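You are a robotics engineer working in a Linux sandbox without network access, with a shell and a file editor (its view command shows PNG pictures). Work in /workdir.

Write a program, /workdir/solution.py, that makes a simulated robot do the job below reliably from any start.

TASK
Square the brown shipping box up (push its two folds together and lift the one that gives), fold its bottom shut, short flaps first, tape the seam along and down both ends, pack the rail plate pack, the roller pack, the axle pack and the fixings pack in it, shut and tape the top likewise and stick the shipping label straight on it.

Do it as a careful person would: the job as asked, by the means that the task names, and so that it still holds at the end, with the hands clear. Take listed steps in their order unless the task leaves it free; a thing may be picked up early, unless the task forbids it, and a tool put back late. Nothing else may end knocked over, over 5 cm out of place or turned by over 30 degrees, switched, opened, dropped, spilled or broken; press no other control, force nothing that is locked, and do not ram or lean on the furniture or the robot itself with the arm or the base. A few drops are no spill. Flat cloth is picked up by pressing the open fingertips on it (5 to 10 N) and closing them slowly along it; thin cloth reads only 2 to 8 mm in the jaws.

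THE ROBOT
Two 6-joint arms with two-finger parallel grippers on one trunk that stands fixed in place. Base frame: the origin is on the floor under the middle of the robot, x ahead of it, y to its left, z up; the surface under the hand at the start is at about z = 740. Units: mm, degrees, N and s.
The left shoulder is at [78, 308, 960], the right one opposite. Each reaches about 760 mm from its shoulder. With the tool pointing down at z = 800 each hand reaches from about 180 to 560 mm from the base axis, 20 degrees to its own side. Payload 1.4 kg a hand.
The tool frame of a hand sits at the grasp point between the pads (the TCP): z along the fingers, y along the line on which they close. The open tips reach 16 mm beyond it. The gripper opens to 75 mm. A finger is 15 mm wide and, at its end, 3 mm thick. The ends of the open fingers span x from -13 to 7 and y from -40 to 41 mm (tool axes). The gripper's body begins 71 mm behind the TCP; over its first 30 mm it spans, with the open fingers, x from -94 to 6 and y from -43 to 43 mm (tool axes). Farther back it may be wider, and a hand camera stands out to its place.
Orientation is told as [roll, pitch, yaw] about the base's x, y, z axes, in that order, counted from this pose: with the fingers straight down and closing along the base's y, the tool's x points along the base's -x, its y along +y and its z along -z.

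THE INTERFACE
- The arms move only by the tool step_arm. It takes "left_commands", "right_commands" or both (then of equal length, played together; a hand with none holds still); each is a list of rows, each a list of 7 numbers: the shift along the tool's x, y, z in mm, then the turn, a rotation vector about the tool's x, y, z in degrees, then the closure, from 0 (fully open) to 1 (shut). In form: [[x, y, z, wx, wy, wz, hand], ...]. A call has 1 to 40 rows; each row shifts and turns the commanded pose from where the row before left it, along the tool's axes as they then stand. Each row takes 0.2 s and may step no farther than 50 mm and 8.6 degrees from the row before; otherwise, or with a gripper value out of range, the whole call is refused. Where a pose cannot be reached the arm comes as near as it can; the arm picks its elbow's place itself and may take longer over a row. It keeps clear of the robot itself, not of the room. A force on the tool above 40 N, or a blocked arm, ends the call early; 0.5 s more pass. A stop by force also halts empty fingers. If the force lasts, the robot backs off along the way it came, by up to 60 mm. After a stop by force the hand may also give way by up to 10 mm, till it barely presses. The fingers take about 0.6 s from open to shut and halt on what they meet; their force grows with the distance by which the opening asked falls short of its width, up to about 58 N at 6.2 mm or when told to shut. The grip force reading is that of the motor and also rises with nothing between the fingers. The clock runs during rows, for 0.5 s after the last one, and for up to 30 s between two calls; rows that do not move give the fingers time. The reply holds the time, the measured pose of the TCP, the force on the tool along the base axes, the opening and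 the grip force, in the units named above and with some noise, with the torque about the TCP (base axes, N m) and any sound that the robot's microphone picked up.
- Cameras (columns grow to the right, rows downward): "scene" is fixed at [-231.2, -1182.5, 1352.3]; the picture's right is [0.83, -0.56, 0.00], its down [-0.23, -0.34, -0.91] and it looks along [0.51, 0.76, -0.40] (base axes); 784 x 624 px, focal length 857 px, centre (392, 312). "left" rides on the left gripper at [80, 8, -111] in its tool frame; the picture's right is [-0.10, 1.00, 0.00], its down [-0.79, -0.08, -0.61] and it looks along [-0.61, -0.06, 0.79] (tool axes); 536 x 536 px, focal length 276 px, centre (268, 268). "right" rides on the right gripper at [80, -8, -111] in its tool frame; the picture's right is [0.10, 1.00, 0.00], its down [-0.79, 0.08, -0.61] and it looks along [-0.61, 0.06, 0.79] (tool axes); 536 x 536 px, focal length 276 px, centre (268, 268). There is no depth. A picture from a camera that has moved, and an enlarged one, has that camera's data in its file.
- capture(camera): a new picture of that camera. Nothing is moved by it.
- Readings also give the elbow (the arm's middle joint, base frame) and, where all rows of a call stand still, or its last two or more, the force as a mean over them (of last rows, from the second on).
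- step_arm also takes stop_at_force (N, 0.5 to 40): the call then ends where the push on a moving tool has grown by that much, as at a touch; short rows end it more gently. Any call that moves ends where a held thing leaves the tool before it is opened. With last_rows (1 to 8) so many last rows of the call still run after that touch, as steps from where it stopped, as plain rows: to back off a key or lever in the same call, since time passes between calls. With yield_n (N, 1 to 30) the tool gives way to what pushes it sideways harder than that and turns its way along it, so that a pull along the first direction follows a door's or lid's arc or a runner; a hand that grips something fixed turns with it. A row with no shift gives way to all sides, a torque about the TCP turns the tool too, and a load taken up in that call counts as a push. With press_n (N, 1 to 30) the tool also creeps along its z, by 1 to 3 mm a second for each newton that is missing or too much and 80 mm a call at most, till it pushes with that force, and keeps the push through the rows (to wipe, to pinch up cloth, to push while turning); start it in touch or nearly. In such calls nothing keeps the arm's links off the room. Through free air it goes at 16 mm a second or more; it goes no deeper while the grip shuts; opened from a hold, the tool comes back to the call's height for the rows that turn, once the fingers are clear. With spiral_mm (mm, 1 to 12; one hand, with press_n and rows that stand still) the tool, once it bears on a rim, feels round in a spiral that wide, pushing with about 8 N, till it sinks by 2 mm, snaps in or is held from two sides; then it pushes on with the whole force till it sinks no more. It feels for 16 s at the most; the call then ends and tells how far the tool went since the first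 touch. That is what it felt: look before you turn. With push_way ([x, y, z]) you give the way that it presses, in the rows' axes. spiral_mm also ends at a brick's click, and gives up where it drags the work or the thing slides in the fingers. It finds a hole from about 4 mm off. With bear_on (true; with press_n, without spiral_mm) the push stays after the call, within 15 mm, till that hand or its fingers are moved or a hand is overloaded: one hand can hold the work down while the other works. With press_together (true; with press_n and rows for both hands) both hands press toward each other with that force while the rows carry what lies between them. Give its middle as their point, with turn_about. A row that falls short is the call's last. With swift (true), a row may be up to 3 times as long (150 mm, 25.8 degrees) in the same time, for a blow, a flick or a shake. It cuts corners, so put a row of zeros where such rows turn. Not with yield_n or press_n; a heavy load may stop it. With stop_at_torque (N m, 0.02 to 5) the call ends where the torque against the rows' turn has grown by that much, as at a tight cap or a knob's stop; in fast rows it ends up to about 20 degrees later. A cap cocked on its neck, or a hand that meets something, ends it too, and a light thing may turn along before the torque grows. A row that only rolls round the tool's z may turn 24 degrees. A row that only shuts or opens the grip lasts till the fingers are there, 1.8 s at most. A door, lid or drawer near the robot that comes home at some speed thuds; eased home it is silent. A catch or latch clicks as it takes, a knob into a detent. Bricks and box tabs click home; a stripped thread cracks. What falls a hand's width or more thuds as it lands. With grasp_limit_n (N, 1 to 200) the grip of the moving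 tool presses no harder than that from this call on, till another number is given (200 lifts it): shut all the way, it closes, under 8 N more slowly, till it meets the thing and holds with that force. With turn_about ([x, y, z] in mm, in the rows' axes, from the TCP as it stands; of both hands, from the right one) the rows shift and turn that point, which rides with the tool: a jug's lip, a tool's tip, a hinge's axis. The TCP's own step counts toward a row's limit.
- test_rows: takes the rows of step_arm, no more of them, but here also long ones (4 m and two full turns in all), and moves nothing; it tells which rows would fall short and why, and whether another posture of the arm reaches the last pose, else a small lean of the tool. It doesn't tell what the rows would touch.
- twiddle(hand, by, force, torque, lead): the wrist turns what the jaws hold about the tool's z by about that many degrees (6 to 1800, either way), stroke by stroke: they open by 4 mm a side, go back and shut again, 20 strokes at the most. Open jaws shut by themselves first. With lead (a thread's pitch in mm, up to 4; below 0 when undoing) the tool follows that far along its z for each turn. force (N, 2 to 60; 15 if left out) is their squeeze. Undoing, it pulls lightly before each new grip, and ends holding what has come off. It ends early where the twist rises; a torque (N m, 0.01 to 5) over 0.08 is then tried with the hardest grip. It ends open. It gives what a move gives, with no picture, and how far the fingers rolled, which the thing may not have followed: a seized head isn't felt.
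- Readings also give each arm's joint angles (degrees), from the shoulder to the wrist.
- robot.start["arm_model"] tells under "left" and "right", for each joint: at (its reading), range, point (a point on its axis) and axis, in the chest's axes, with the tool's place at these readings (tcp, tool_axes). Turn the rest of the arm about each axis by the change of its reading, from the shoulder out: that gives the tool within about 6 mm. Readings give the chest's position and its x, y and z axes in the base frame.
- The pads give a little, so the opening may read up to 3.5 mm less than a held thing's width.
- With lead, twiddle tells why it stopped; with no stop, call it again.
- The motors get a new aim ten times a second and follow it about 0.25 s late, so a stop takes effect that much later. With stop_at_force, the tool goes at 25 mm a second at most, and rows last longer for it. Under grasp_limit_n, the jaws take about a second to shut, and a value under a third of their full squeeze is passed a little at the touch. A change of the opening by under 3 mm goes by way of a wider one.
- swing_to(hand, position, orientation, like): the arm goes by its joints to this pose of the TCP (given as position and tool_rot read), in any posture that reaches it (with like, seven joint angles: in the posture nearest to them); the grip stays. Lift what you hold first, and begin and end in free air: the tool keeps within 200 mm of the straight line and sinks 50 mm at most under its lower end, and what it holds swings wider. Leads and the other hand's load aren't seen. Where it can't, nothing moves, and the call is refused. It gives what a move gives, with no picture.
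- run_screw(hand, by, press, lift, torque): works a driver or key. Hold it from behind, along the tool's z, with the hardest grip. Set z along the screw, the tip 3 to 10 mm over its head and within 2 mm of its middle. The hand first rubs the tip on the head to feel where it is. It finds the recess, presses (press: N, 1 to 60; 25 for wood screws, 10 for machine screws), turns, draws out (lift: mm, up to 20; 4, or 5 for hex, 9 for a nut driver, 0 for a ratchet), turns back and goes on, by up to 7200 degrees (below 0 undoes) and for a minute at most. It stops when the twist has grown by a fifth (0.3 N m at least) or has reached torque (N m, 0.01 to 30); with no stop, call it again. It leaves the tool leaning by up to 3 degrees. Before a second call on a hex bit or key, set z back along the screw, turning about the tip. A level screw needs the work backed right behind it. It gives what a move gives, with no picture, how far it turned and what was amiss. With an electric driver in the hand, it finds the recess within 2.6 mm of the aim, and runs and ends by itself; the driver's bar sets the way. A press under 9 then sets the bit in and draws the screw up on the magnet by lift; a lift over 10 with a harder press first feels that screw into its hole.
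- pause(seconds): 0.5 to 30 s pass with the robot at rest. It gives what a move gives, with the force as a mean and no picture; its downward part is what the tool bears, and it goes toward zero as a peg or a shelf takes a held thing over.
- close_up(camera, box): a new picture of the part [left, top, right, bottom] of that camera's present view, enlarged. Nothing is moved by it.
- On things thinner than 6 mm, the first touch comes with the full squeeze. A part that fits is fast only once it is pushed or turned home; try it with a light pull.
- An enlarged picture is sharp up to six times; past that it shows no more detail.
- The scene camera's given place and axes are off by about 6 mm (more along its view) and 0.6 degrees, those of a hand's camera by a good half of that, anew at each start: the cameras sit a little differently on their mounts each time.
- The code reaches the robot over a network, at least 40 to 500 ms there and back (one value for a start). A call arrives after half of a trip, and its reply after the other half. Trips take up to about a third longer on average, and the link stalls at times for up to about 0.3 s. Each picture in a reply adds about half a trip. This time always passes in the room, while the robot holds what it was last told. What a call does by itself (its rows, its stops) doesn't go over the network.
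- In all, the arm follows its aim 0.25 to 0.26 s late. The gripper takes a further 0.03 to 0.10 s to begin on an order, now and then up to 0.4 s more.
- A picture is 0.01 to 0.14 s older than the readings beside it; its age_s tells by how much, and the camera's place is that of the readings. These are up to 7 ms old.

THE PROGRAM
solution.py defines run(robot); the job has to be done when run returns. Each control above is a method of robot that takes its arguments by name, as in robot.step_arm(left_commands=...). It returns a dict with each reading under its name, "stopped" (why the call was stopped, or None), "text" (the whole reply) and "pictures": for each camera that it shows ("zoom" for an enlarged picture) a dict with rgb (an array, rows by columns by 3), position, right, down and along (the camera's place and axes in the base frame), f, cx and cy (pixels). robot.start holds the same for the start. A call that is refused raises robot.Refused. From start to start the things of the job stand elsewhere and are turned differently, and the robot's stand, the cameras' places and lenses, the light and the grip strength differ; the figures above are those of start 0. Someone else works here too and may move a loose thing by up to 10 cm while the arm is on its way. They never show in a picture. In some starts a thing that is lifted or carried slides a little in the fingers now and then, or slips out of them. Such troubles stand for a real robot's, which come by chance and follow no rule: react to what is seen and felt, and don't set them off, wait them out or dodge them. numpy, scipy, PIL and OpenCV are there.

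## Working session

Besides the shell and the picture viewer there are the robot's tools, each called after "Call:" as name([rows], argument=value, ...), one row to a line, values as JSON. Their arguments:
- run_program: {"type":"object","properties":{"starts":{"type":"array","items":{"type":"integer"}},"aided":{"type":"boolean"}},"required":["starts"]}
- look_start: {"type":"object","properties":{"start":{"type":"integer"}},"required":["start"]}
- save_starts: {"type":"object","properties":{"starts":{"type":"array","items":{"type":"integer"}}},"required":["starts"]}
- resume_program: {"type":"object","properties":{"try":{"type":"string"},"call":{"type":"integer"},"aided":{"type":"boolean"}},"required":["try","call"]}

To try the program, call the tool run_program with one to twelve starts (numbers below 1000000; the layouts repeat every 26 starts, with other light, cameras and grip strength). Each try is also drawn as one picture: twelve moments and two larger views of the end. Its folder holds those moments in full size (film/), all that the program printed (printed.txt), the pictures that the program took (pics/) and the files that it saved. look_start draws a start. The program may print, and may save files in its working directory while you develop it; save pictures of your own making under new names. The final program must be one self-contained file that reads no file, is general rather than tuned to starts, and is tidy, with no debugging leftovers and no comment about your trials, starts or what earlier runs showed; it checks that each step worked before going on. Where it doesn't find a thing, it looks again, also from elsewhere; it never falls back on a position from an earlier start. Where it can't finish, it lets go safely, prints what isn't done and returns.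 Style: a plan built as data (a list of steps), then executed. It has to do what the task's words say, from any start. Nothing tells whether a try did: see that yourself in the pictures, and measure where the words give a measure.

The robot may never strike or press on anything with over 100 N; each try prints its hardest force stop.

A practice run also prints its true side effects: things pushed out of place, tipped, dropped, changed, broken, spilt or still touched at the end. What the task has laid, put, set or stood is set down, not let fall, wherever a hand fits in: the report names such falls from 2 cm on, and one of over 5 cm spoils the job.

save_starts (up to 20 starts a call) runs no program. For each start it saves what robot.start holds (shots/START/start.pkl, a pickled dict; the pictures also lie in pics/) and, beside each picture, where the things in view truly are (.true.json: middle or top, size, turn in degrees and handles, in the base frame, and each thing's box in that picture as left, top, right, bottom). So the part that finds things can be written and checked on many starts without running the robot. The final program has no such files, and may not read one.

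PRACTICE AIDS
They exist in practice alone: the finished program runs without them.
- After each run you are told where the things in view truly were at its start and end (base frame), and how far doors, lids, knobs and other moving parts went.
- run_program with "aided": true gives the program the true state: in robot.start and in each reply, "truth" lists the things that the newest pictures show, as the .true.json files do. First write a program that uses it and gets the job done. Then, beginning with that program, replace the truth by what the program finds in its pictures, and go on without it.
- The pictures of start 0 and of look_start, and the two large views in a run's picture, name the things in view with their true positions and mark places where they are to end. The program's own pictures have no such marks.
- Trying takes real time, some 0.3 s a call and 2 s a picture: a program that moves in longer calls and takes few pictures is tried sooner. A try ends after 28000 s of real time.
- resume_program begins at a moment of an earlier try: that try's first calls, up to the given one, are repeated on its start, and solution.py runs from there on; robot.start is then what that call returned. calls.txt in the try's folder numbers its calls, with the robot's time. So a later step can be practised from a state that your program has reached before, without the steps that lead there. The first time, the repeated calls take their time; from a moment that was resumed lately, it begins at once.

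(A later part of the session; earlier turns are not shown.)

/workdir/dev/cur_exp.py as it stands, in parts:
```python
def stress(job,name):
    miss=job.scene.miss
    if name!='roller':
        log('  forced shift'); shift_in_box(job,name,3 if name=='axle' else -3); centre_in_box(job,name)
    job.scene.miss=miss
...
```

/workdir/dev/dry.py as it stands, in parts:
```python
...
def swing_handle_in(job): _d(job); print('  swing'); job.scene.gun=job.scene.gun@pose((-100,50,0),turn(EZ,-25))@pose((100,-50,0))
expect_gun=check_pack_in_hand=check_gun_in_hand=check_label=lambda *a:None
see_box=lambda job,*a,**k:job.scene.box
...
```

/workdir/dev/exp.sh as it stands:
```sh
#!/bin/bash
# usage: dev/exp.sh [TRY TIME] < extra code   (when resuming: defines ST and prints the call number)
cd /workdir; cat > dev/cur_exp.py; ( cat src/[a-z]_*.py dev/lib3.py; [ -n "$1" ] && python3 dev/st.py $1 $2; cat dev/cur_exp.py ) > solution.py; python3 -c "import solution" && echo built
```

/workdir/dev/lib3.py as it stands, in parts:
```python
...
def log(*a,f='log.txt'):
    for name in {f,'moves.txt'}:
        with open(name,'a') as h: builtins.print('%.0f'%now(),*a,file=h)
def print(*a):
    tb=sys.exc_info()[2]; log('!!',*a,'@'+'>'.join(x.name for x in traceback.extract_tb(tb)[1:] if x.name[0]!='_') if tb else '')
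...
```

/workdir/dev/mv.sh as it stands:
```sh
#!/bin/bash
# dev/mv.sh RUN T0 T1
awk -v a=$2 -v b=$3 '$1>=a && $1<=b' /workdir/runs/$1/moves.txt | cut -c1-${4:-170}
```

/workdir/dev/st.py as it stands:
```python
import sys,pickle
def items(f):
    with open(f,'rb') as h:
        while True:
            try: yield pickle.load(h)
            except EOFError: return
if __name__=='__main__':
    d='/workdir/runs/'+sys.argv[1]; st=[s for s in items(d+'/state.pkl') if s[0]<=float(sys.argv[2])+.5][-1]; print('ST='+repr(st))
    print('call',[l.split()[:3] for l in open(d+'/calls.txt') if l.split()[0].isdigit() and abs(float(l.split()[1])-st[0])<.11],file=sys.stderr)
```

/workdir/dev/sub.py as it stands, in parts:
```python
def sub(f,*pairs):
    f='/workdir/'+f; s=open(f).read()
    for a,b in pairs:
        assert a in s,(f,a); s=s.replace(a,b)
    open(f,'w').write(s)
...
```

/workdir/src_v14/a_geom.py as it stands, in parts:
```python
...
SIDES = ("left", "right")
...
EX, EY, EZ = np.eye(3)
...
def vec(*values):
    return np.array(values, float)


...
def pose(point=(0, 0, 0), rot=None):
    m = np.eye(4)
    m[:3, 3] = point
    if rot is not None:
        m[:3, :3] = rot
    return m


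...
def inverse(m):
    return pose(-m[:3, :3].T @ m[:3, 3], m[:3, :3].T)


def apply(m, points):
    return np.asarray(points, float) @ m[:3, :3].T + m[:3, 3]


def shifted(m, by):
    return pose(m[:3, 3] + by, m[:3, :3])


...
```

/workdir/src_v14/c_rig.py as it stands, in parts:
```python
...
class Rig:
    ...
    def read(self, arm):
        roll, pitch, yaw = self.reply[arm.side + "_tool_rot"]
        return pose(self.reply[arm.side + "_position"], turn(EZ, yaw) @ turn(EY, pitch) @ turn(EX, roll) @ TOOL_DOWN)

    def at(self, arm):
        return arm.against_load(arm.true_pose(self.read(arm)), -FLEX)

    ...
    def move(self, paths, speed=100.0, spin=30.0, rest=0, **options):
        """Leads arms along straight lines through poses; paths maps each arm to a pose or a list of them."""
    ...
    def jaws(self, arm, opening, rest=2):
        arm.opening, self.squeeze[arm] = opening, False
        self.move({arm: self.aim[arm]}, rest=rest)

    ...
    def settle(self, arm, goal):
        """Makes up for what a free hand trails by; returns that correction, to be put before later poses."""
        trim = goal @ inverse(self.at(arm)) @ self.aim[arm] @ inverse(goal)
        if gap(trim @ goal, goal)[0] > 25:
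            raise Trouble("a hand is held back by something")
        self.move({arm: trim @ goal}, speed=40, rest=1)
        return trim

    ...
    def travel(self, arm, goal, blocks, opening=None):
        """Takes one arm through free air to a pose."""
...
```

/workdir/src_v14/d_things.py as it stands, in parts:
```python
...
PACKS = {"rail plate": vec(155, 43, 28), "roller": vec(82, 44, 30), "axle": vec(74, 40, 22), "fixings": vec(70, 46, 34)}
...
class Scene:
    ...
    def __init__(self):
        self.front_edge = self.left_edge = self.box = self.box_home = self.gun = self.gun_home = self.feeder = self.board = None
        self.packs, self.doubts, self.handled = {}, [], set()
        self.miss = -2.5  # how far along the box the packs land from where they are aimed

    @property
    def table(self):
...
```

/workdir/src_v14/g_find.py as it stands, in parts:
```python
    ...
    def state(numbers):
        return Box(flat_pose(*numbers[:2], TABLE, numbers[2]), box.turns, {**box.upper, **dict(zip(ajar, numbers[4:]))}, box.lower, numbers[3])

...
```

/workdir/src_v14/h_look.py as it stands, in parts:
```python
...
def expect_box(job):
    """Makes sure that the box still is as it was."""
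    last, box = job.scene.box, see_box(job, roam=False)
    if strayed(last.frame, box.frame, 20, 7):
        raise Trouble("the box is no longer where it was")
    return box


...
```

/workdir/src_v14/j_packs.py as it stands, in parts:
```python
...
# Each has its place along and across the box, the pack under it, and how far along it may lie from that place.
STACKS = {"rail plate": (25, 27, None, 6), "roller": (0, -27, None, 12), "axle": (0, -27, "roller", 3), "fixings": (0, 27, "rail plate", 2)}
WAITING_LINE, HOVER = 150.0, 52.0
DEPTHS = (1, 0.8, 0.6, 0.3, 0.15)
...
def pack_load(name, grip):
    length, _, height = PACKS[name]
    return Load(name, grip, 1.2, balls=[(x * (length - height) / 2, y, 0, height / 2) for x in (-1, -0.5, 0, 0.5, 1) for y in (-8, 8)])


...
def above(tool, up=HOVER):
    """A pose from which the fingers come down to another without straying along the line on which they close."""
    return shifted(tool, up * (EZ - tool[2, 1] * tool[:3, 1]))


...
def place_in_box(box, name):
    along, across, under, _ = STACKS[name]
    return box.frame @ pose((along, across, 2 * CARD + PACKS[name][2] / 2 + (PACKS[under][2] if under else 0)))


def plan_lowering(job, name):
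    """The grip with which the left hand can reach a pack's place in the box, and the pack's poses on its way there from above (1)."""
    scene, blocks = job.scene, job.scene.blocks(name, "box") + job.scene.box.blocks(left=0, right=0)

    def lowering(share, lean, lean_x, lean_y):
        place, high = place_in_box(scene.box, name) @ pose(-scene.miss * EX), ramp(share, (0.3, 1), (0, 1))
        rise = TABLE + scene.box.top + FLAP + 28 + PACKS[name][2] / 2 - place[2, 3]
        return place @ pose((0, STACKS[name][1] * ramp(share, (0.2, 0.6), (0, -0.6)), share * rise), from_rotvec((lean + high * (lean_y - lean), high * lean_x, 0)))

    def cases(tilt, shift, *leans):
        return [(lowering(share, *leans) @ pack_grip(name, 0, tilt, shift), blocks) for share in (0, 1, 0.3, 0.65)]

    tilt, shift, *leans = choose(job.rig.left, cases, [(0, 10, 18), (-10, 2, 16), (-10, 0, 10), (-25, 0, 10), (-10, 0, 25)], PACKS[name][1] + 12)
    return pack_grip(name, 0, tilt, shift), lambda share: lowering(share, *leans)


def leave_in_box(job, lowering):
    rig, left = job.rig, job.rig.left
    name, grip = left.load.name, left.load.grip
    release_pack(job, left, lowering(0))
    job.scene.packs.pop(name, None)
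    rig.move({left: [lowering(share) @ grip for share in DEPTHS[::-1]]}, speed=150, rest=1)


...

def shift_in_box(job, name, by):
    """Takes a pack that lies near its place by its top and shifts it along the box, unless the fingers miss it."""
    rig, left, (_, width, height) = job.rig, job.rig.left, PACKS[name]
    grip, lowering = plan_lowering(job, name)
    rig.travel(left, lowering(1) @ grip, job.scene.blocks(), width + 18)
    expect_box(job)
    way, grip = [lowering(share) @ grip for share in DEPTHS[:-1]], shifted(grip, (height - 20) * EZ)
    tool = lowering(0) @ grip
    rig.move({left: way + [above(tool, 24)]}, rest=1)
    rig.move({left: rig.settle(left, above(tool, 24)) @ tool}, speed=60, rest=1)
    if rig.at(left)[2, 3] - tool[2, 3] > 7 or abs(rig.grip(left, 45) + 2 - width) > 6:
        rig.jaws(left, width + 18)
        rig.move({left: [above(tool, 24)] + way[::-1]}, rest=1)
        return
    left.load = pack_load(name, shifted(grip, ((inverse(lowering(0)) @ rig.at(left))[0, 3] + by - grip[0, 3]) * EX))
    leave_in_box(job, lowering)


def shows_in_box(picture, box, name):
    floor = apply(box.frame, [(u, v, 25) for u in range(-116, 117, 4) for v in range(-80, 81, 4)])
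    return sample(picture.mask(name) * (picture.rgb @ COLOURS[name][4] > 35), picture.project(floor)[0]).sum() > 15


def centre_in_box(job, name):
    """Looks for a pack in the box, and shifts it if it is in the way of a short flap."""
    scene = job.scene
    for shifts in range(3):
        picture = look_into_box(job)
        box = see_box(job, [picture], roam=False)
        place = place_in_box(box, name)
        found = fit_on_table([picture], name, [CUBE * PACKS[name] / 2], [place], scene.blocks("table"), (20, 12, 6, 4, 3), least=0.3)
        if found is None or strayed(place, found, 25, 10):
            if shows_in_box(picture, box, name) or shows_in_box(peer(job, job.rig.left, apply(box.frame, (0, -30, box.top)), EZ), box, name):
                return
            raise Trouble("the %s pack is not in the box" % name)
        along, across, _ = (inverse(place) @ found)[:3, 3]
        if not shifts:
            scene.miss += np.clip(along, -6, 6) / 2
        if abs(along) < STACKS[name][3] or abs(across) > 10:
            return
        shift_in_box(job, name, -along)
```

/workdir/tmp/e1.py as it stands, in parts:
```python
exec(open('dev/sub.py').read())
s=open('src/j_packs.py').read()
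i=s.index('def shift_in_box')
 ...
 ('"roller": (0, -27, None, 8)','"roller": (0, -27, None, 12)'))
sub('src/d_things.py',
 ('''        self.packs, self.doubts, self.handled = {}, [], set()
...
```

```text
truly, at the start (base frame, mm): rail plate pack middle [313.0, 127.0, 754.0], turned 159.0 degrees; brown shipping box inside top [360.0, -248.0, 828.0], turned -83.0 degrees; roller pack middle [460.0, 74.0, 755.0], turned -85.0 degrees; axle pack middle [342.0, -18.0, 751.0], turned 143.0 degrees; fixings pack middle [447.0, 243.0, 757.0], turned 100.0 degrees; shipping label middle [559.0, 5.0, 815.0], turned -98.0 degrees; brown shipping box left bottom flap middle [311.0, -218.0, 749.0], turned to 0.0 degrees (shut 90.0, open 0.0); brown shipping box front bottom flap middle [311.0, -254.0, 742.0], turned to 0.0 degrees (shut 90.0, open 0.0); brown shipping box left wall middle [400.0, -208.0, 749.0], turned to 2.0 degrees (shut 90.0, open 0.0); brown shipping box left top flap middle [490.0, -198.0, 749.0], turned to 0.0 degrees (shut 90.0, open 0.0); brown shipping box front top flap middle [498.0, -232.0, 742.0], turned to 0.0 degrees (shut 90.0, open 0.0); brown shipping box back bottom flap middle [330.0, -422.0, 752.0], turned to 0.0 degrees (shut 90.0, open 0.0); brown shipping box back wall middle [424.0, -412.0, 752.0], turned to 178.0 degrees (shut 90.0, open 0.0); brown shipping box right bottom flap middle [338.0, -457.0, 745.0], turned to -0.0 degrees (shut 90.0, open 0.0); brown shipping box right wall middle [428.0, -447.0, 745.0], turned to 2.0 degrees (shut 90.0, open 0.0); brown shipping box back top flap middle [517.0, -401.0, 752.0], turned to 0.0 degrees (shut 90.0, open 0.0)
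truly, at the end (base frame, mm): brown shipping box middle [452.0, -151.0, 792.0], turned -62.0 degrees; shipping label middle [330.0, -208.0, 845.0], turned -152.0 degrees; brown shipping box right top flap middle [413.0, -264.0, 839.0], turned to 90.0 degrees (shut 90.0, open 0.0); brown shipping box back top flap middle [339.0, -217.0, 843.0], turned to 90.0 degrees (shut 90.0, open 0.0); brown shipping box right wall middle [434.0, -302.0, 792.0], turned to 88.2 degrees (shut 90.0, open 0.0); brown shipping box back wall middle [301.0, -238.0, 792.0], turned to 91.8 degrees (shut 90.0, open 0.0); brown shipping box front top flap middle [414.0, -172.0, 843.0], turned to 90.2 degrees (shut 90.0, open 0.0); brown shipping box left top flap middle [341.0, -124.0, 836.0], turned to 94.0 degrees (shut 90.0, open 0.0); red tape gun middle [469.0, -671.0, 769.0], turned -14.0 degrees
truly, parts that move: brown shipping box left bottom flap turns from 90 (shut) to 0 (open) degrees: 0 at the start, 0 to 153.6 on the way, 89.7 at the end; brown shipping box front bottom flap turns from 90 (shut) to 0 (open) degrees: 0 at the start, -1.5 to 90.4 on the way, 90 at the end; brown shipping box left wall turns from 90 (shut) to 0 (open) degrees: 2 at the start, 2 to 132.8 on the way, 88.2 at the end; brown shipping box left top flap turns from 90 (shut) to 0 (open) degrees: 0 at the start, 0 to 154.6 on the way, 94 at the end; brown shipping box front top flap turns from 90 (shut) to 0 (open) degrees: 0 at the start, -4.4 to 90.4 on the way, 90.2 at the end; brown shipping box back bottom flap turns from 90 (shut) to 0 (open) degrees: 0 at the start, -0.3 to 90.4 on the way, 90 at the end; brown shipping box back wall turns from 90 (shut) to 0 (open) degrees: 178 at the start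, 47.2 to 178 on the way, 91.8 at the end; brown shipping box right bottom flap turns from 90 (shut) to 0 (open) degrees: -0 at the start, -0 to 154 on the way, 89.7 at the end

start 191: the program ran to its end; ended at 1308 s after 649 calls; force stops 0; side effects: none; picture: runs/085_start191/film.png
truly, at the start (base frame, mm): rail plate pack middle [460.0, -20.0, 754.0], turned -4.0 degrees; brown shipping box inside top [393.0, -196.0, 828.0], turned -100.0 degrees; roller pack middle [585.0, 134.0, 755.0], turned -162.0 degrees; axle pack middle [452.0, 89.0, 751.0], turned 93.0 degrees; fixings pack middle [461.0, 212.0, 757.0], turned 152.0 degrees; shipping label middle [619.0, -20.0, 815.0], turned -58.0 degrees; brown shipping box left bottom flap middle [354.0, -154.0, 749.0], turned to 0.0 degrees (shut 90.0, open 0.0); brown shipping box front bottom flap middle [344.0, -188.0, 742.0], turned to 0.0 degrees (shut 90.0, open 0.0); brown shipping box left wall middle [443.0, -169.0, 749.0], turned to 2.0 degrees (shut 90.0, open 0.0); brown shipping box back bottom flap middle [316.0, -355.0, 752.0], turned to 0.0 degrees (shut 90.0, open 0.0); brown shipping box back wall middle [408.0, -371.0, 752.0], turned to 178.0 degrees (shut 90.0, open 0.0); brown shipping box left top flap middle [531.0, -184.0, 749.0], turned to 0.0 degrees (shut 90.0, open 0.0); brown shipping box front top flap middle [529.0, -219.0, 742.0], turned to 0.0 degrees (shut 90.0, open 0.0); brown shipping box right bottom flap middle [314.0, -391.0, 745.0], turned to -0.0 degrees (shut 90.0, open 0.0); brown shipping box right wall middle [402.0, -406.0, 745.0], turned to 2.0 degrees (shut 90.0, open 0.0); brown shipping box back top flap middle [501.0, -387.0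, 752.0], turned to 0.0 degrees (shut 90.0, open 0.0)
truly, at the end (base frame, mm): brown shipping box middle [415.0, -236.0, 792.0], turned -62.0 degrees; shipping label middle [294.0, -291.0, 845.0], turned -153.0 degrees; brown shipping box right top flap middle [375.0, -348.0, 839.0], turned to 89.9 degrees (shut 90.0, open 0.0); brown shipping box back top flap middle [302.0, -301.0, 843.0], turned to 90.1 degrees (shut 90.0, open 0.0); brown shipping box front top flap middle [377.0, -256.0, 843.0], turned to 90.2 degrees (shut 90.0, open 0.0); brown shipping box right wall middle [396.0, -386.0, 792.0], turned to 88.3 degrees (shut 90.0, open 0.0); brown shipping box back wall middle [264.0, -321.0, 792.0], turned to 91.7 degrees (shut 90.0, open 0.0); brown shipping box left top flap middle [304.0, -208.0, 836.0], turned to 94.0 degrees (shut 90.0, open 0.0); brown shipping box back bottom flap middle [302.0, -301.0, 742.0], turned to 90.0 degrees (shut 90.0, open 0.0); brown shipping box left wall middle [283.0, -170.0, 792.0], turned to 88.3 degrees (shut 90.0, open 0.0); red tape gun middle [514.0, -579.0, 769.0], turned -8.0 degrees
truly, parts that move: brown shipping box left bottom flap turns from 90 (shut) to 0 (open) degrees: 0 at the start, 0 to 152.7 on the way, 89.7 at the end; brown shipping box front bottom flap turns from 90 (shut) to 0 (open) degrees: 0 at the start, -1.2 to 90.4 on the way, 90 at the end; brown shipping box left wall turns from 90 (shut) to 0 (open) degrees: 2 at the start, 2 to 134.7 on the way, 88.3 at the end; brown shipping box back bottom flap turns from 90 (shut) to 0 (open) degrees: 0 at the start, -1.5 to 90.4 on the way, 90 at the end; brown shipping box back wall turns from 90 (shut) to 0 (open) degrees: 178 at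 the start, 45.3 to 178 on the way, 91.7 at the end; brown shipping box left top flap turns from 90 (shut) to 0 (open) degrees: 0 at the start, -0.4 to 154.5 on the way, 94 at the end; brown shipping box front top flap turns from 90 (shut) to 0 (open) degrees: 0 at the start, -0.4 to 90.3 on the way, 90.2 at the end; brown shipping box right bottom flap turns from 90 (shut) to 0 (open) degrees: -0 at the start, -0 to 154.3 on the way, 89.7 at the end

start 192: the program ran to its end; ended at 1380 s after 612 calls; force stops 0; side effects: none; picture: runs/085_start192/film.png
truly, at the start (base frame, mm): brown shipping box middle [447.0, -71.0, 742.0], turned -100.0 degrees; rail plate pack middle [502.0, 234.0, 754.0], turned -9.0 degrees; brown shipping box inside top [403.0, -63.0, 828.0], turned -100.0 degrees; roller pack middle [292.0, 145.0, 755.0], turned 153.0 degrees; axle pack middle [253.0, 15.0, 751.0], turned -91.0 degrees; fixings pack middle [340.0, 296.0, 757.0], turned -12.0 degrees; shipping label middle [570.0, 120.0, 815.0], turned -90.0 degrees; brown shipping box front bottom flap middle [355.0, -55.0, 742.0], turned to 0.0 degrees (shut 90.0, open 0.0); brown shipping box left bottom flap middle [365.0, -21.0, 749.0], turned to 0.0 degrees (shut 90.0, open 0.0); brown shipping box back bottom flap middle [327.0, -223.0, 752.0], turned to 0.0 degrees (shut 90.0, open 0.0); brown shipping box left wall middle [453.0, -36.0, 749.0], turned to 2.0 degrees (shut 90.0, open 0.0); brown shipping box right bottom flap middle [324.0, -258.0, 745.0], turned to -0.0 degrees (shut 90.0, open 0.0); brown shipping box back wall middle [419.0, -238.0, 752.0], turned to 178.0 degrees (shut 90.0, open 0.0); brown shipping box right wall middle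 [413.0, -273.0, 745.0], turned to 2.0 degrees (shut 90.0, open 0.0); brown shipping box left top flap middle [542.0, -51.0, 749.0], turned to 0.0 degrees (shut 90.0, open 0.0); brown shipping box front top flap middle [540.0, -86.0, 742.0], turned to 0.0 degrees (shut 90.0, open 0.0)
truly, at the end (base frame, mm): brown shipping box middle [457.0, -101.0, 792.0], turned -55.0 degrees; shipping label middle [344.0, -176.0, 845.0], turned -145.0 degrees; brown shipping box right top flap middle [432.0, -218.0, 839.0], turned to 89.9 degrees (shut 90.0, open 0.0); brown shipping box back top flap middle [353.0, -179.0, 843.0], turned to 90.1 degrees (shut 90.0, open 0.0); red tape gun middle [422.0, -539.0, 769.0], turned 10.0 degrees; brown shipping box right wall middle [457.0, -253.0, 792.0], turned to 88.3 degrees (shut 90.0, open 0.0); brown shipping box back wall middle [318.0, -204.0, 792.0], turned to 91.7 degrees (shut 90.0, open 0.0); brown shipping box front top flap middle [422.0, -126.0, 843.0], turned to 90.2 degrees (shut 90.0, open 0.0); brown shipping box left top flap middle [343.0, -87.0, 837.0], turned to 93.4 degrees (shut 90.0, open 0.0); label feeder middle [596.0, 120.0, 777.0], turned -90.0 degrees; brown shipping box left wall middle [318.0, -53.0, 792.0], turned to 88.3 degrees (shut 90.0, open 0.0)
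truly, parts that move: brown shipping box front bottom flap turns from 90 (shut) to 0 (open) degrees: 0 at the start, -1.5 to 90.4 on the way, 90 at the end; brown shipping box left bottom flap turns from 90 (shut) to 0 (open) degrees: 0 at the start, 0 to 153.9 on the way, 89.7 at the end; brown shipping box back bottom flap turns from 90 (shut) to 0 (open) degrees: 0 at the start, -1.5 to 90.4 on the way, 90 at the end; brown shipping box left wall turns from 90 (shut) to 0 (open) degrees: 2 at the start, 2 to 134.1 on the way, 88.3 at the end; brown shipping box right bottom flap turns from 90 (shut) to 0 (open) degrees: -0 at the start, -0 to 152.2 on the way, 89.7 at the end; brown shipping box back wall turns from 90 (shut) to 0 (open) degrees: 178 at the start, 45.9 to 178 on the way, 91.7 at the end; brown shipping box right wall turns from 90 (shut) to 0 (open) degrees: 2 at the start, 2 to 134.1 on the way, 88.3 at the end; brown shipping box left top flap turns from 90 (shut) to 0 (open) degrees: 0 at the start, 0 to 153.5 on the way, 93.4 at the end

start 193: the program ran to its end; ended at 1334 s after 682 calls; force stops 0; side effects: none; picture: runs/085_start193/film.png
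truly, at the start (base frame, mm): brown shipping box middle [517.0, -124.0, 742.0], turned -94.0 degrees; rail plate pack middle [622.0, 241.0, 754.0], turned 12.0 degrees; brown shipping box inside top [472.0, -122.0, 828.0], turned -94.0 degrees; roller pack middle [427.0, 121.0, 755.0], turned -127.0 degrees; axle pack middle [571.0, 65.0, 751.0], turned 122.0 degrees; fixings pack middle [465.0, 229.0, 757.0], turned 130.0 degrees; shipping label middle [728.0, 0.0, 815.0], turned -64.0 degrees; brown shipping box front bottom flap middle [423.0, -119.0, 742.0], turned to 0.0 degrees (shut 90.0, open 0.0); brown shipping box left bottom flap middle [429.0, -84.0, 749.0], turned to 0.0 degrees (shut 90.0, open 0.0); brown shipping box back bottom flap middle [413.0, -288.0, 752.0], turned to 0.0 degrees (shut 90.0, open 0.0); brown shipping box right bottom flap middle [414.0, -323.0, 745.0], turned to -0.0 degrees (shut 90.0, open 0.0); brown shipping box left wall middle [519.0, -89.0, 749.0], turned to 2.0 degrees (shut 90.0, open 0.0); brown shipping box back wall middle [506.0, -294.0, 752.0], turned to 178.0 degrees (shut 90.0, open 0.0); brown shipping box right wall middle [504.0, -329.0, 745.0], turned to 2.0 degrees (shut 90.0, open 0.0); brown shipping box front top flap middle [610.0, -130.0, 742.0], turned to 0.0 degrees (shut 90.0, open 0.0); brown shipping box left top flap middle [609.0, -95.0, 749.0], turned to 0.0 degrees (shut 90.0, open 0.0)
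truly, at the end (base frame, mm): brown shipping box middle [515.0, -175.0, 792.0], turned -62.0 degrees; shipping label middle [391.0, -236.0, 845.0], turned -152.0 degrees; brown shipping box back top flap middle [402.0, -240.0, 843.0], turned to 90.0 degrees (shut 90.0, open 0.0); brown shipping box right top flap middle [476.0, -288.0, 839.0], turned to 89.9 degrees (shut 90.0, open 0.0); brown shipping box back wall middle [364.0, -260.0, 792.0], turned to 91.7 degrees (shut 90.0, open 0.0); brown shipping box right wall middle [497.0, -326.0, 792.0], turned to 88.3 degrees (shut 90.0, open 0.0); brown shipping box front top flap middle [477.0, -195.0, 843.0], turned to 90.2 degrees (shut 90.0, open 0.0); brown shipping box left top flap middle [404.0, -148.0, 838.0], turned to 92.1 degrees (shut 90.0, open 0.0); brown shipping box right bottom flap middle [476.0, -288.0, 745.0], turned to 89.7 degrees (shut 90.0, open 0.0)
truly, parts that move: brown shipping box front bottom flap turns from 90 (shut) to 0 (open) degrees: 0 at the start, -0.4 to 90.3 on the way, 90 at the end; brown shipping box left bottom flap turns from 90 (shut) to 0 (open) degrees: 0 at the start, 0 to 151.3 on the way, 89.7 at the end; brown shipping box back bottom flap turns from 90 (shut) to 0 (open) degrees: 0 at the start, -0.7 to 90.3 on the way, 90 at the end; brown shipping box right bottom flap turns from 90 (shut) to 0 (open) degrees: -0 at the start, -0 to 151.6 on the way, 89.7 at the end; brown shipping box left wall turns from 90 (shut) to 0 (open) degrees: 2 at the start, 2 to 134.3 on the way, 88.3 at the end; brown shipping box back wall turns from 90 (shut) to 0 (open) degrees: 178 at the start, 45.7 to 178 on the way, 91.7 at the end; brown shipping box right wall turns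 from 90 (shut) to 0 (open) degrees: 2 at the start, 2 to 134.3 on the way, 88.3 at the end; brown shipping box front top flap turns from 90 (shut) to 0 (open) degrees: 0 at the start, -1.7 to 90.3 on the way, 90.2 at the end

start 194: the program ran to its end; ended at 1273 s after 629 calls; force stops 0; side effects: none; picture: runs/085_start194/film.png
truly, at the start (base frame, mm): rail plate pack middle [352.0, 151.0, 754.0], turned -126.0 degrees; brown shipping box inside top [408.0, -290.0, 828.0], turned -84.0 degrees; roller pack middle [374.0, -76.0, 755.0], turned -114.0 degrees; axle pack middle [467.0, 166.0, 751.0], turned 61.0 degrees; fixings pack middle [565.0, 219.0, 757.0], turned 138.0 degrees; shipping label middle [509.0, 27.0, 815.0], turned -92.0 degrees; brown shipping box left bottom flap middle [359.0, -260.0, 749.0], turned to 0.0 degrees (shut 90.0, open 0.0); brown shipping box front bottom flap middle [359.0, -295.0, 742.0], turned to 0.0 degrees (shut 90.0, open 0.0); brown shipping box left wall middle [449.0, -251.0, 749.0], turned to 2.0 degrees (shut 90.0, open 0.0); brown shipping box left top flap middle [538.0, -242.0, 749.0], turned to 0.0 degrees (shut 90.0, open 0.0); brown shipping box back bottom flap middle [376.0, -464.0, 752.0], turned to 0.0 degrees (shut 90.0, open 0.0); brown shipping box back wall middle [470.0, -455.0, 752.0], turned to 178.0 degrees (shut 90.0, open 0.0); brown shipping box right bottom flap middle [384.0, -499.0, 745.0], turned to -0.0 degrees (shut 90.0, open 0.0); label feeder middle [535.0, 26.0, 777.0], turned -92.0 degrees; brown shipping box right wall middle [473.0, -490.0, 745.0], turned to 2.0 degrees (shut 90.0, open 0.0); brown shipping box back top flap middle [563.0, -445.0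, 752.0], turned to 0.0 degrees (shut 90.0, open 0.0)
truly, at the end (base frame, mm): brown shipping box middle [447.0, -121.0, 792.0], turned -55.0 degrees; shipping label middle [331.0, -192.0, 845.0], turned -146.0 degrees; brown shipping box right top flap middle [421.0, -238.0, 839.0], turned to 90.0 degrees (shut 90.0, open 0.0); brown shipping box back top flap middle [343.0, -199.0, 843.0], turned to 90.0 degrees (shut 90.0, open 0.0); brown shipping box right wall middle [446.0, -273.0, 792.0], turned to 88.2 degrees (shut 90.0, open 0.0); brown shipping box back wall middle [307.0, -224.0, 792.0], turned to 91.8 degrees (shut 90.0, open 0.0); brown shipping box front top flap middle [412.0, -145.0, 843.0], turned to 90.2 degrees (shut 90.0, open 0.0); brown shipping box left top flap middle [333.0, -107.0, 837.0], turned to 93.0 degrees (shut 90.0, open 0.0); label feeder middle [535.0, 26.0, 777.0], turned -92.0 degrees
truly, parts that move: brown shipping box left bottom flap turns from 90 (shut) to 0 (open) degrees: 0 at the start, 0 to 153.2 on the way, 89.7 at the end; brown shipping box front bottom flap turns from 90 (shut) to 0 (open) degrees: 0 at the start, -1.4 to 90.4 on the way, 90 at the end; brown shipping box left wall turns from 90 (shut) to 0 (open) degrees: 2 at the start, 2 to 133.5 on the way, 88.2 at the end; brown shipping box left top flap turns from 90 (shut) to 0 (open) degrees: 0 at the start, 0 to 152.9 on the way, 93 at the end; brown shipping box back bottom flap turns from 90 (shut) to 0 (open) degrees: 0 at the start, -1.4 to 90.4 on the way, 90 at the end; brown shipping box back wall turns from 90 (shut) to 0 (open) degrees: 178 at the start, 46.5 to 178 on the way, 91.8 at the end; brown shipping box right bottom flap turns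 from 90 (shut) to 0 (open) degrees: -0 at the start, -0 to 152.2 on the way, 89.7 at the end; brown shipping box right wall turns from 90 (shut) to 0 (open) degrees: 2 at the start, 2 to 133.5 on the way, 88.2 at the end

start 199: the program ran to its end; ended at 1313 s after 695 calls; force stops 0; side effects: none; picture: runs/085_start199/film.png
truly, at the start (base frame, mm): brown shipping box middle [499.0, -127.0, 742.0], turned -83.0 degrees; rail plate pack middle [566.0, 79.0, 754.0], turned -166.0 degrees; brown shipping box inside top [454.0, -133.0, 828.0], turned -83.0 degrees; roller pack middle [503.0, 189.0, 755.0], turned -130.0 degrees; axle pack middle [515.0, 297.0, 751.0], turned -52.0 degrees; fixings pack middle [619.0, 277.0, 757.0], turned 107.0 degrees; shipping label middle [726.0, 42.0, 815.0], turned -83.0 degrees; brown shipping box left bottom flap middle [405.0, -103.0, 749.0], turned to 0.0 degrees (shut 90.0, open 0.0); brown shipping box front bottom flap middle [405.0, -138.0, 742.0], turned to 0.0 degrees (shut 90.0, open 0.0); brown shipping box left wall middle [494.0, -93.0, 749.0], turned to 2.0 degrees (shut 90.0, open 0.0); brown shipping box back bottom flap middle [425.0, -307.0, 752.0], turned to 0.0 degrees (shut 90.0, open 0.0); brown shipping box right bottom flap middle [433.0, -342.0, 745.0], turned to -0.0 degrees (shut 90.0, open 0.0); brown shipping box left top flap middle [584.0, -82.0, 749.0], turned to 0.0 degrees (shut 90.0, open 0.0); brown shipping box back wall middle [518.0, -296.0, 752.0], turned to 178.0 degrees (shut 90.0, open 0.0); brown shipping box front top flap middle [592.0, -116.0, 742.0], turned to 0.0 degrees (shut 90.0, open 0.0); brown shipping box right wall middle [523.0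, -331.0, 745.0], turned to 2.0 degrees (shut 90.0, open 0.0)
truly, at the end (base frame, mm): brown shipping box middle [510.0, -8.0, 792.0], turned -94.0 degrees; rail plate pack middle [447.0, -31.0, 761.0], turned 86.0 degrees; axle pack middle [395.0, -6.0, 788.0], turned -97.0 degrees; fixings pack middle [450.0, -12.0, 792.0], turned -94.0 degrees; shipping label middle [726.0, 42.0, 815.0], turned -83.0 degrees; brown shipping box left top flap middle [430.0, 73.0, 836.0], turned to 94.8 degrees (shut 90.0, open 0.0); brown shipping box back top flap middle [336.0, -3.0, 886.0], turned to 0.3 degrees (shut 90.0, open 0.0); brown shipping box left wall middle [431.0, 116.0, 792.0], turned to 87.8 degrees (shut 90.0, open 0.0); red tape gun middle [464.0, -500.0, 769.0], turned 43.0 degrees; brown shipping box front top flap middle [510.0, -8.0, 886.0], turned to 0.1 degrees (shut 90.0, open 0.0); brown shipping box back wall middle [336.0, -3.0, 792.0], turned to 92.2 degrees (shut 90.0, open 0.0); brown shipping box right top flap middle [416.0, -88.0, 857.0], turned to 65.7 degrees (shut 90.0, open 0.0); brown shipping box right wall middle [414.0, -127.0, 792.0], turned to 87.8 degrees (shut 90.0, open 0.0); brown shipping box back bottom flap middle [379.0, -6.0, 742.0], turned to 90.0 degrees (shut 90.0, open 0.0)
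truly, parts that move: brown shipping box left bottom flap turns from 90 (shut) to 0 (open) degrees: 0 at the start, 0 to 152 on the way, 89.7 at the end; brown shipping box front bottom flap turns from 90 (shut) to 0 (open) degrees: 0 at the start, 0 to 90.3 on the way, 90 at the end; brown shipping box left wall turns from 90 (shut) to 0 (open) degrees: 2 at the start, 2 to 135 on the way, 87.8 at the end; brown shipping box back bottom flap turns from 90 (shut) to 0 (open) degrees: 0 at the start, 0 to 90.3 on the way, 90 at the end; brown shipping box right bottom flap turns from 90 (shut) to 0 (open) degrees: -0 at the start, -0 to 152.2 on the way, 89.7 at the end; brown shipping box left top flap turns from 90 (shut) to 0 (open) degrees: 0 at the start, 0 to 155.1 on the way, 94.8 at the end; brown shipping box back wall turns from 90 (shut) to 0 (open) degrees: 178 at the start, 45 to 178 on the way, 92.2 at the end; brown shipping box front top flap turns from 90 (shut) to 0 (open) degrees: 0 at the start, -1.6 to 1.1 on the way, 0.1 at the end
```

```bash
cd /workdir; for r in runs/085_start*; do echo "$r: $(grep -E 'lies (rail|roll|axle|fixi)|forced|Trouble' $r/log.txt | awk -v t="$(grep -m1 'put_in_box' $r/log.txt | cut -d' ' -f1)" '$1>=t' | sed -E 's/^[0-9]+ +//; s/ q[0-9.\/]+//; s/lies //; s/forced shift/F/; s/\([0-9]+\)//; s/!! Trouble: (.{22}).*/\1/; s/(rail|roll|axle|fixi) /\1/' | tr '\n' '|' | tr -s ' ')"; done | cut -c15-400; grep -n "fold_short" runs/085_start163/log.txt runs/085_start199/log.txt | grep == | cut -c1-80
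```

```text
163: rail-5,4,-1|F|rail-10,-2,-2|rail-2,2,-1|roll-3,4,-1|axle-1,2,-1|F|axle3,6,1|axle2,4,-1|fixi2,5,-2|fixi2,5,-2|fixi2,5,-2|F|fixi2,5,-2|fixi2,5,-2|fixi2,5,-2|a short flap has not g|a short flap has not g|a short flap has not g|a short flap has not g|a short flap has not g|a short flap has not g|
171: rail-3,2,-1|F|rail-7,-7,-1|rail1,-1,-1|roll1,-1,-1|axle2,-2,-1|F|axle6,-1,-1|axle3,-2,-1|fixi1,2,-1|F|fixi1,-4,-1|
182: rail-1,1,0|F|rail-4,-1,-1|roll-3,-2,0|the axlepack is no lo|axle1,0,1|F|axle5,1,0|axle5,2,0|axle1,-1,0|fixi-3,1,1|fixi-3,1,1|fixi-3,1,1|F|fixi-3,1,1|fixi-3,1,1|fixi-3,1,1|
185: rail1,1,-1|F|rail-4,-4,-1|roll0,-1,-1|axle0,2,0|F|axle4,2,-1|axle0,-2,-1|fixi1,2,0|F|fixi0,2,-1|
187: rail5,1,-1|F|rail-2,-7,-1|roll0,-1,-4|axle-1,0,-1|F|axle5,1,0|axle2,1,0|fixi0,3,-1|F|fixi1,3,-1|
188: stopped in row 4 (left|rail-1,4,0|F|rail-4,-1,0|roll0,3,0|axle0,2,0|F|axle5,2,-1|axle2,1,0|fixi1,5,-1|F|fixi1,4,-1|
190: rail3,0,-1|F|rail-4,-4,-1|roll0,1,0|axle0,-1,0|F|axle5,1,0|axle2,0,0|fixi1,1,-1|F|fixi0,-4,-1|
191: rail-1,3,0|F|rail-7,-4,-1|rail-1,2,0|roll-1,2,-1|axle2,2,0|F|axle6,3,-1|axle0,0,-1|fixi-1,3,-1|F|fixi0,2,-1|
192: the railplate pack is|rail2,1,0|F|rail-4,-7,0|roll-1,-4,-1|axle1,-1,0|F|axle5,0,0|axle1,-2,1|fixi0,2,1|F|fixi0,2,1|
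193: stopped in row 4 (left|rail1,-1,0|F|rail-3,-5,0|roll-2,-2,-1|axle-1,-2,-1|F|axle6,-1,-1|axle1,-3,-1|the fixings pack has t|fixi1,-1,-1|F|fixi2,-5,-2|
194: rail1,3,-1|F|rail-6,-2,-2|roll1,4,-2|axle-3,2,-1|F|axle-1,3,0|fixi1,4,-1|F|fixi1,4,-1|
199: rail-3,2,-1|F|rail-7,-4,-1|rail-1,-1,0|roll-1,-2,-1|axle0,-1,-1|F|axle4,0,-1|axle2,0,-1|fixi4,1,-1|fixi4,1,-1|fixi4,1,-1|F|fixi4,1,-1|fixi4,1,-1|fixi4,1,-1|a short flap has not g|a short flap has not g|a short flap has not g|a short flap has not g|a short flap has not g|a short flap has not g|
runs/085_start163/log.txt:38:318 == fold_short_flaps (624)
runs/085_start163/log.txt:134:1014 == fold_short_flaps (1248)
runs/085_start163/log.txt:145:1068 == fold_short_flaps (1305)
runs/085_start163/log.txt:156:1126 == fold_short_flaps (1366)
runs/085_start163/log.txt:167:1185 == fold_short_flaps (1423)
runs/085_start163/log.txt:178:1244 == fold_short_flaps (1485)
runs/085_start163/log.txt:189:1302 == fold_short_flaps (1544)
runs/085_start199/log.txt:21:210 == fold_short_flaps (489)
runs/085_start199/log.txt:132:972 == fold_short_flaps (1205)
runs/085_start199/log.txt:143:1026 == fold_short_flaps (1264)
runs/085_start199/log.txt:154:1083 == fold_short_flaps (1326)
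runs/085_start199/log.txt:165:1141 == fold_short_flaps (1386)
runs/085_start199/log.txt:176:1198 == fold_short_flaps (1446)
runs/085_start199/log.txt:187:1256 == fold_short_flaps (1503)
```

```bash
cd /workdir; grep -n "centre_in_box fix" runs/085_start199/log.txt runs/085_start185/log.txt runs/085_start190/log.txt| cut -c1-90; for s in 199 185 190; do t=$(grep -m1 "centre_in_box fix" runs/085_start$s/log.txt | cut -d' ' -f1); dev/mv.sh 085_start$s $((t-8)) $((t+26)) 110; echo; done
```

```text
runs/085_start199/log.txt:110:860 == centre_in_box fixings (1114)
runs/085_start185/log.txt:101:975 == centre_in_box fixings (1190)
runs/085_start190/log.txt:101:905 == centre_in_box fixings (1152)
852 put_in_bo L 19,26,68 F0,0,-2 
853 release_p L 19,25,49 F0,0,-2 
854 settle L 19,28,50 F-1,-1,-2 
855 release_p L 19,29,45 F0,0,2 
856 release_p L 19,29,45 F-2,-5,2 
858 jaws L 19,31,45 F-1,-1,1 
860 leave_in_ L 21,10,222 F1,1,0 
860 == centre_in_box fixings (1114)
860   choose left 15 135,165,14,10
863 travel L 38,-36,249 F0,1,0 
863   box 1 T3 427,-1,-94 s-2 0,0,0,0  q0.99/0.6 
863   lies fixi 4,1,-1 q1.00/1.7
863   choose left 17 4,14,10,-8,13
868 travel L 17,9,228 F-2,-1,-1 
868   box 3 T3 426,0,-95 s-3 0,0,0,0  q0.95/1.7 
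871 shift_in_ L 17,19,82 F-3,-3,0 
872 settle L 17,20,78 F-1,0,0 
873 shift_in_ L 17,24,67 F-2,-3,4 
874 jaws L 17,24,67 F-1,-3,4 
877 shift_in_ L 18,8,223 F0,0,-1 
877   choose left 15 135,165,14,10
880 travel L 39,-36,246 F1,2,0 
880   box 1 T3 428,-1,-94 s-2 0,0,0,0  q0.98/0.7 
880   lies fixi 4,1,-1 q1.00/1.6
880   choose left 17 4,15,10,-13,9
884 travel L 17,9,230 F1,1,-1 
884   box 3 T3 426,0,-95 s-3 0,0,0,0  q0.93/1.6 

967 release_p L 15,29,55 F0,-1,-2 
968 settle L 16,29,55 F0,0,-2 
970 release_p L 17,30,48 F2,0,3 
971 release_p L 16,30,48 F0,1,2 
972 jaws L 17,31,48 F0,-1,0 
975 leave_in_ L 17,11,229 F0,1,0 
975 == centre_in_box fixings (1190)
975   choose left 27 121,168,14,5
979 travel L 39,-31,245 F1,0,1 
979   box 1 T3 334,-19,-93 s-2 0,0,0,0  q0.99/0.6 
979   lies fixi 1,2,0 q1.00/1.7
979 == stress fixings (1193)
979   forced shift
979   choose left 17 4,16,10,-7,7
984 travel L 17,12,231 F-1,0,0 
984   box 2 T3 332,-21,-94 s-3 0,0,0,0  q0.96/2.0 
988 shift_in_ L 17,23,84 F-2,-1,0 
989 settle L 17,22,79 F0,0,1 
990 shift_in_ L 18,25,66 F-2,-1,6 
992 jaws L 18,25,67 F0,-1,4 
995 shift_in_ L 19,11,228 F0,0,-1 
995   choose left 26 127,172,14,6
999 travel L 39,-35,251 F0,-1,0 
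999   box 1 T3 334,-19,-93 s-2 0,0,0,0  q0.99/0.6 
999   lies fixi 0,2,-1 q1.00/1.7
999 == fold_short_flaps (1207)
999   choose left 24 52,28,1,90,-3

897 release_p L 16,26,50 F0,-1,-2 
898 settle L 16,28,50 F-1,-1,-2 
900 release_p L 17,29,44 F1,1,1 
901 release_p L 17,29,44 F0,-1,1 
902 jaws L 18,31,44 F0,0,-1 
905 leave_in_ L 18,11,227 F-1,-2,-1 
905 == centre_in_box fixings (1152)
905   choose left 26 132,165,14,12
908 travel L 37,-30,252 F1,1,0 
908   box 1 T3 382,-20,-94 s-4 0,0,0,0  q0.91/0.7 
908   lies fixi 1,1,-1 q1.00/1.6
908 == stress fixings (1155)
908   forced shift
908   choose left 16 4,16,10,-8,10
913 travel L 16,10,231 F-1,-1,-1 
913   box 3 T3 379,-22,-94 s-4 0,0,0,0  q0.90/1.6 
917 shift_in_ L 15,21,84 F0,1,1 
918 settle L 16,22,78 F-1,-1,1 
919 shift_in_ L 19,27,58 F1,2,1 
922 grip L 19,28,57 F1,1,2 
923 release_p L 13,23,59 F1,1,-2 
924 settle L 17,26,69 F1,1,-2 
925 release_p L 17,27,63 F0,1,-2 
926 release_p L 17,25,61 F0,-1,-1 
928 jaws L 18,26,62 F0,-1,0 
930 leave_in_ L 13,7,242 F-1,0,-1 
930   choose left 26 134,165,13,12
```

```bash
cd /workdir; dev/mv.sh 085_start199 985 1022 130; dev/mv.sh 085_start163 1045 1064 130; grep -l "short flap has not" runs/0[67]*/log.txt runs/08*/log.txt
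```

```text
986 bend L -70,-2,47 F3,0,2 R 47,17,77 F-3,-1,8 
987 bend L -81,-6,42 F3,0,1 R 49,17,77 F-3,0,11 
1003 bend L -114,-3,167 F0,1,-1 R 115,3,172 F-1,-1,0 
1003   box 3 T3 426,-3,-95 s0 90,90,0,0  q0.76/1.2 
1008 travel R 431,-52,349 F0,1,0 
1008   choose left 17 4,14,10,-13,11
1011 travel L 20,11,230 F-1,-1,-1 
1011   box 2 T3 426,0,-95 s-1 90,90,0,0  q0.83/1.5 
1014 shift_in_ L 8,17,84 F-1,0,3 
1015 settle L 9,17,78 F-3,-1,2 
1016 shift_in_ L 9,18,66 F-4,-4,6 
1018 jaws L 9,18,66 F-5,-4,6 
1020 shift_in_ L 19,10,225 F1,1,1 
1020 !! Trouble: a short flap has not gone down far enough @fold_short_flaps
1020 == let_go (1253)
1020 == ease_off 0 (1253)
1022 ease_off L 18,8,219 F0,-1,0 R 434,-53,348 F1,0,1 
1049 travel R 424,-3,359 F0,0,-1 
1049   choose left 17 5,15,10,-5,7
1052 travel L 22,13,231 F-1,-1,0 
1052   box 2 T3 365,-19,-94 s-2 90,90,0,0  q0.83/1.7 
1055 shift_in_ L 12,22,85 F-1,1,2 
1056 settle L 12,22,78 F0,3,1 
1058 shift_in_ L 12,22,68 F-5,-4,7 
1059 jaws L 12,22,68 F-5,-3,7 
1062 shift_in_ L 21,12,233 F-1,-1,0 
1062 !! Trouble: a short flap has not gone down far enough @fold_short_flaps
1062 == let_go (1295)
1062 == ease_off 0 (1295)
1063 ease_off L 22,14,235 F0,0,1 R 423,-3,358 F0,-1,-1 
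runs/069_start86/log.txt
runs/085_start163/log.txt
runs/085_start199/log.txt
```

```bash
cd /workdir; cat > tmp/e2.py <<'EOF'
exec(open('dev/sub.py').read())
s=open('src/j_packs.py').read()
i=s.index('def shift_in_box'); j=s.index('def shows_in_box')
s=s[:i]+'''def shift_in_box(job, name, by):
    """Shifts a pack that lies near its place along the box, unless the fingers do not get round it."""
    rig, left, (_, width, height) = job.rig, job.rig.left, PACKS[name]
    grip, lowering = plan_lowering(job, name)
    rig.travel(left, lowering(1) @ grip, job.scene.blocks(), width + 15)
    top = apply(place_in_box(expect_box(job), name), (0, job.scene.across[name], height / 2))
    way, tool = [lowering(share) @ grip for share in DEPTHS[:3]], lowering(0) @ grip
    rig.move({left: way})
    for aside in apply(inverse(tool), top)[1] + vec(0, 4, -4):
        down = tool @ pose(aside * EY)
        rig.move({left: above(down, height + 8)}, rest=1)
        rig.move({left: rig.settle(left, above(down, height + 8)) @ down}, speed=60, rest=1)
        if rig.at(left)[2, 3] < down[2, 3] + height / 3 and abs(rig.grip(left, 45) + 2 - width) < 6:
            left.load = pack_load(name, shifted(grip, ((inverse(lowering(0)) @ rig.at(left))[0, 3] + by - grip[0, 3]) * EX))
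            leave_in_box(job, lowering)
            return
        rig.jaws(left, width + 15)
    rig.move({left: [above(tool, height + 8)] + way[::-1]}, rest=1)


'''+s[j:]
open('src/j_packs.py','w').write(s)
sub('src/j_packs.py',
 ('''        along, across, _ = (inverse(place) @ found)[:3, 3]
''','''        along, scene.across[name], _ = (inverse(place) @ found)[:3, 3]
'''),
 (' or abs(across) > 10:',' or abs(scene.across[name]) > 12:'),
 ('"axle": (0, -27, "roller", 3), "fixings": (0, 27, "rail plate", 2)','"axle": (0, -27, "roller", 4), "fixings": (-2, 27, "rail plate", 2)'),
 ('''    scene, blocks = job.scene, job.scene.blocks(name, "box") + job.scene.box.blocks(left=0, right=0)
''','''    scene = job.scene
    blocks = scene.blocks(name, "box") + scene.box.blocks(**{side: 1.25 * scene.box.upper[side] for side in SIDES})  # folded flaps give way
'''))
sub('src/d_things.py',
 ('''        self.miss = -2.5  # how far along the box the packs land from where they are aimed
''','''        self.miss = -2.5  # how far along the box the packs land from where they are aimed
        self.across = dict.fromkeys(PACKS, 0.0)  # how far across the box each lies from its place
'''))
EOF
python3 tmp/e2.py; grep -n "^SIDES" src/*.py; grep -n "upper" src/g_find.py; cat dev/v.py | head -30; cat > tmp/t1.py <<'EOF'
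exec(open('/workdir/dev/v.py').read())
for run,t in (('085_start199',1030),('085_start163',1070)):
    job=state(run,t); job.scene.across=dict.fromkeys(PACKS,0.)
    print(job.scene.box.upper)
    for n in ('fixings','axle'):
        _b=best_posture
        def choose(arm,*a,**k):
            p,r=_b(arm,*a,**k); print(n,p.round(),round(r)); return p
        plan_lowering(job,n)
EOF
python3 tmp/t1.py
```

```text
src/a_geom.py:13:SIDES = ("left", "right")
91:    ajar = [name for name, angle in box.upper.items() if 5 < angle < 85]
94:        return Box(flat_pose(*numbers[:2], TABLE, numbers[2]), box.turns, {**box.upper, **dict(zip(ajar, numbers[4:]))}, box.lower, numbers[3])
96:    guess = vec(*place_of(box.frame), box.skew, *(box.upper[name] for name in ajar))
97:    spread = (30, 30, 10, 1 if box.turns else 8, *(10 if box.upper[name] > 15 else 2 for name in ajar))
# offline replay of the finders: exec(open('dev/v.py').read()); for t,name,args in vcalls('057_start28','find_gun'): ...
exec(open('/workdir/dev/off.py').read())
import json,os,pickle
from st import items
RUN=[None]
def load_picture(d):
    fs=sorted((f for f in glob.glob('/workdir/runs/%s/pics/*.png'%RUN[0]) if '/000_' not in f),key=lambda f:int(os.path.basename(f).split('_')[0])); f=fs[d['index']]
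    data=json.load(open(f[:-3]+'json')); data['rgb']=cv2.imread(f)[...,::-1].copy()
    arm=None
    if d['side']!='scene': arm=Arm(d['side']); arm.set_errors(d['errors'])
    p=Picture(data,d['cast'],arm,np.vstack([ARM_FEET,d['balls']])); p.camera=d['camera']; p.file=f; return p
def unplain(o):
    if isinstance(o,tuple):
        if o[0]=='np': return np.array(o[1]) if o[1]!=[] else np.zeros((0,4))
        if o[0]=='Picture': return load_picture(unplain(o[1]))
        x=object.__new__(globals()[o[0]]); x.__dict__.update(unplain(o[1])); return x
    if isinstance(o,dict): return {k:unplain(v) for k,v in o.items()}
    return [unplain(v) for v in o] if isinstance(o,list) else o
def vcalls(run,name=None,t0=0,t1=1e9):
    RUN[0]=run
    for it in items('/workdir/runs/%s/vision.pkl'%run):
        if (name is None or it[1]==name) and t0-.5<=it[0]<=t1+.5: RUN[0]=run; yield it[0],it[1],unplain(list(it[2:]))
def state(run,t):
    st=[s for s in items('/workdir/runs/%s/state.pkl'%run) if s[0]<=t+.5][-1]
    arms,scene,casts,errors,gauge=unplain(list(st[1:]))
    for k,v in Scene().__dict__.items(): scene.__dict__.setdefault(k,v)
    g=object.__new__(Rig); g.left,g.right=g.arms=Arm('left'),Arm('right'); g.command,g.aim,g.squeeze={},{},{}
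    for A,(c,a,s,o,l,e) in zip(g.arms,arms): g.command[A],g.aim[A],g.squeeze[A],A.opening,A.load=c,a,s,o,l; A.set_errors(e)
    g.at=lambda A:g.aim[A]
    return NS(rig=g,scene=scene,time=st[0])
{'left': 90.0, 'right': 90.0, 'far': 0.0, 'near': 0.0}
fixings [11.  2. 10. -6.  6.] 18
axle [16.  3. -7.  0.  2.] 15
{'left': 90.0, 'right': 90.0, 'far': 0.0, 'near': 0.0}
fixings [11.  2. 10. -1.  1.] 18
axle [15.  3. -9.  0. -2.] 18
```

```bash
cd /workdir; sed -i 's/^expect_gun=check_pack_in_hand/expect_box=lambda job:job.scene.box\nexpect_gun=check_pack_in_hand/' dev/dry.py; timeout 200 python3 dev/dry.py 17 2>&1 | tail -8 | cut -c1-200; dev/exp.sh <<'EOF'
def stress(job,name):
    miss=job.scene.miss; sign=1 if int(job.scene.gun_home[0,3])%2 else -1
    if name!='roller':
        log('  forced shift',sign); shift_in_box(job,name,4*sign); centre_in_box(job,name)
    if name=='fixings':
        job.scene.miss=miss
        log('  forced shift',-sign); shift_in_box(job,name,-7*sign)
        old=STACKS[name]; STACKS[name]=old[:3]+(30,); centre_in_box(job,name); STACKS[name]=old
    job.scene.miss=miss
PLAN=[t for s in PLAN for t in ([s,('stress',stress,s[2])] if s[1] is centre_in_box else [s])]
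EOF
cp -r src src_v15
```

```text
   pin 18 [-50.  76.  42. -48.   2.]
   pin 28 [-41.  68.  44. -37. -89.]
17 sim 879 cpu 63 (510, -210, -83) (500, -129, -83) (453, -20, -92) (453, -160, -47) (471, -143, -47) (423, 0, -92) (453, -160, -47) (471, -143, -47)
built
```

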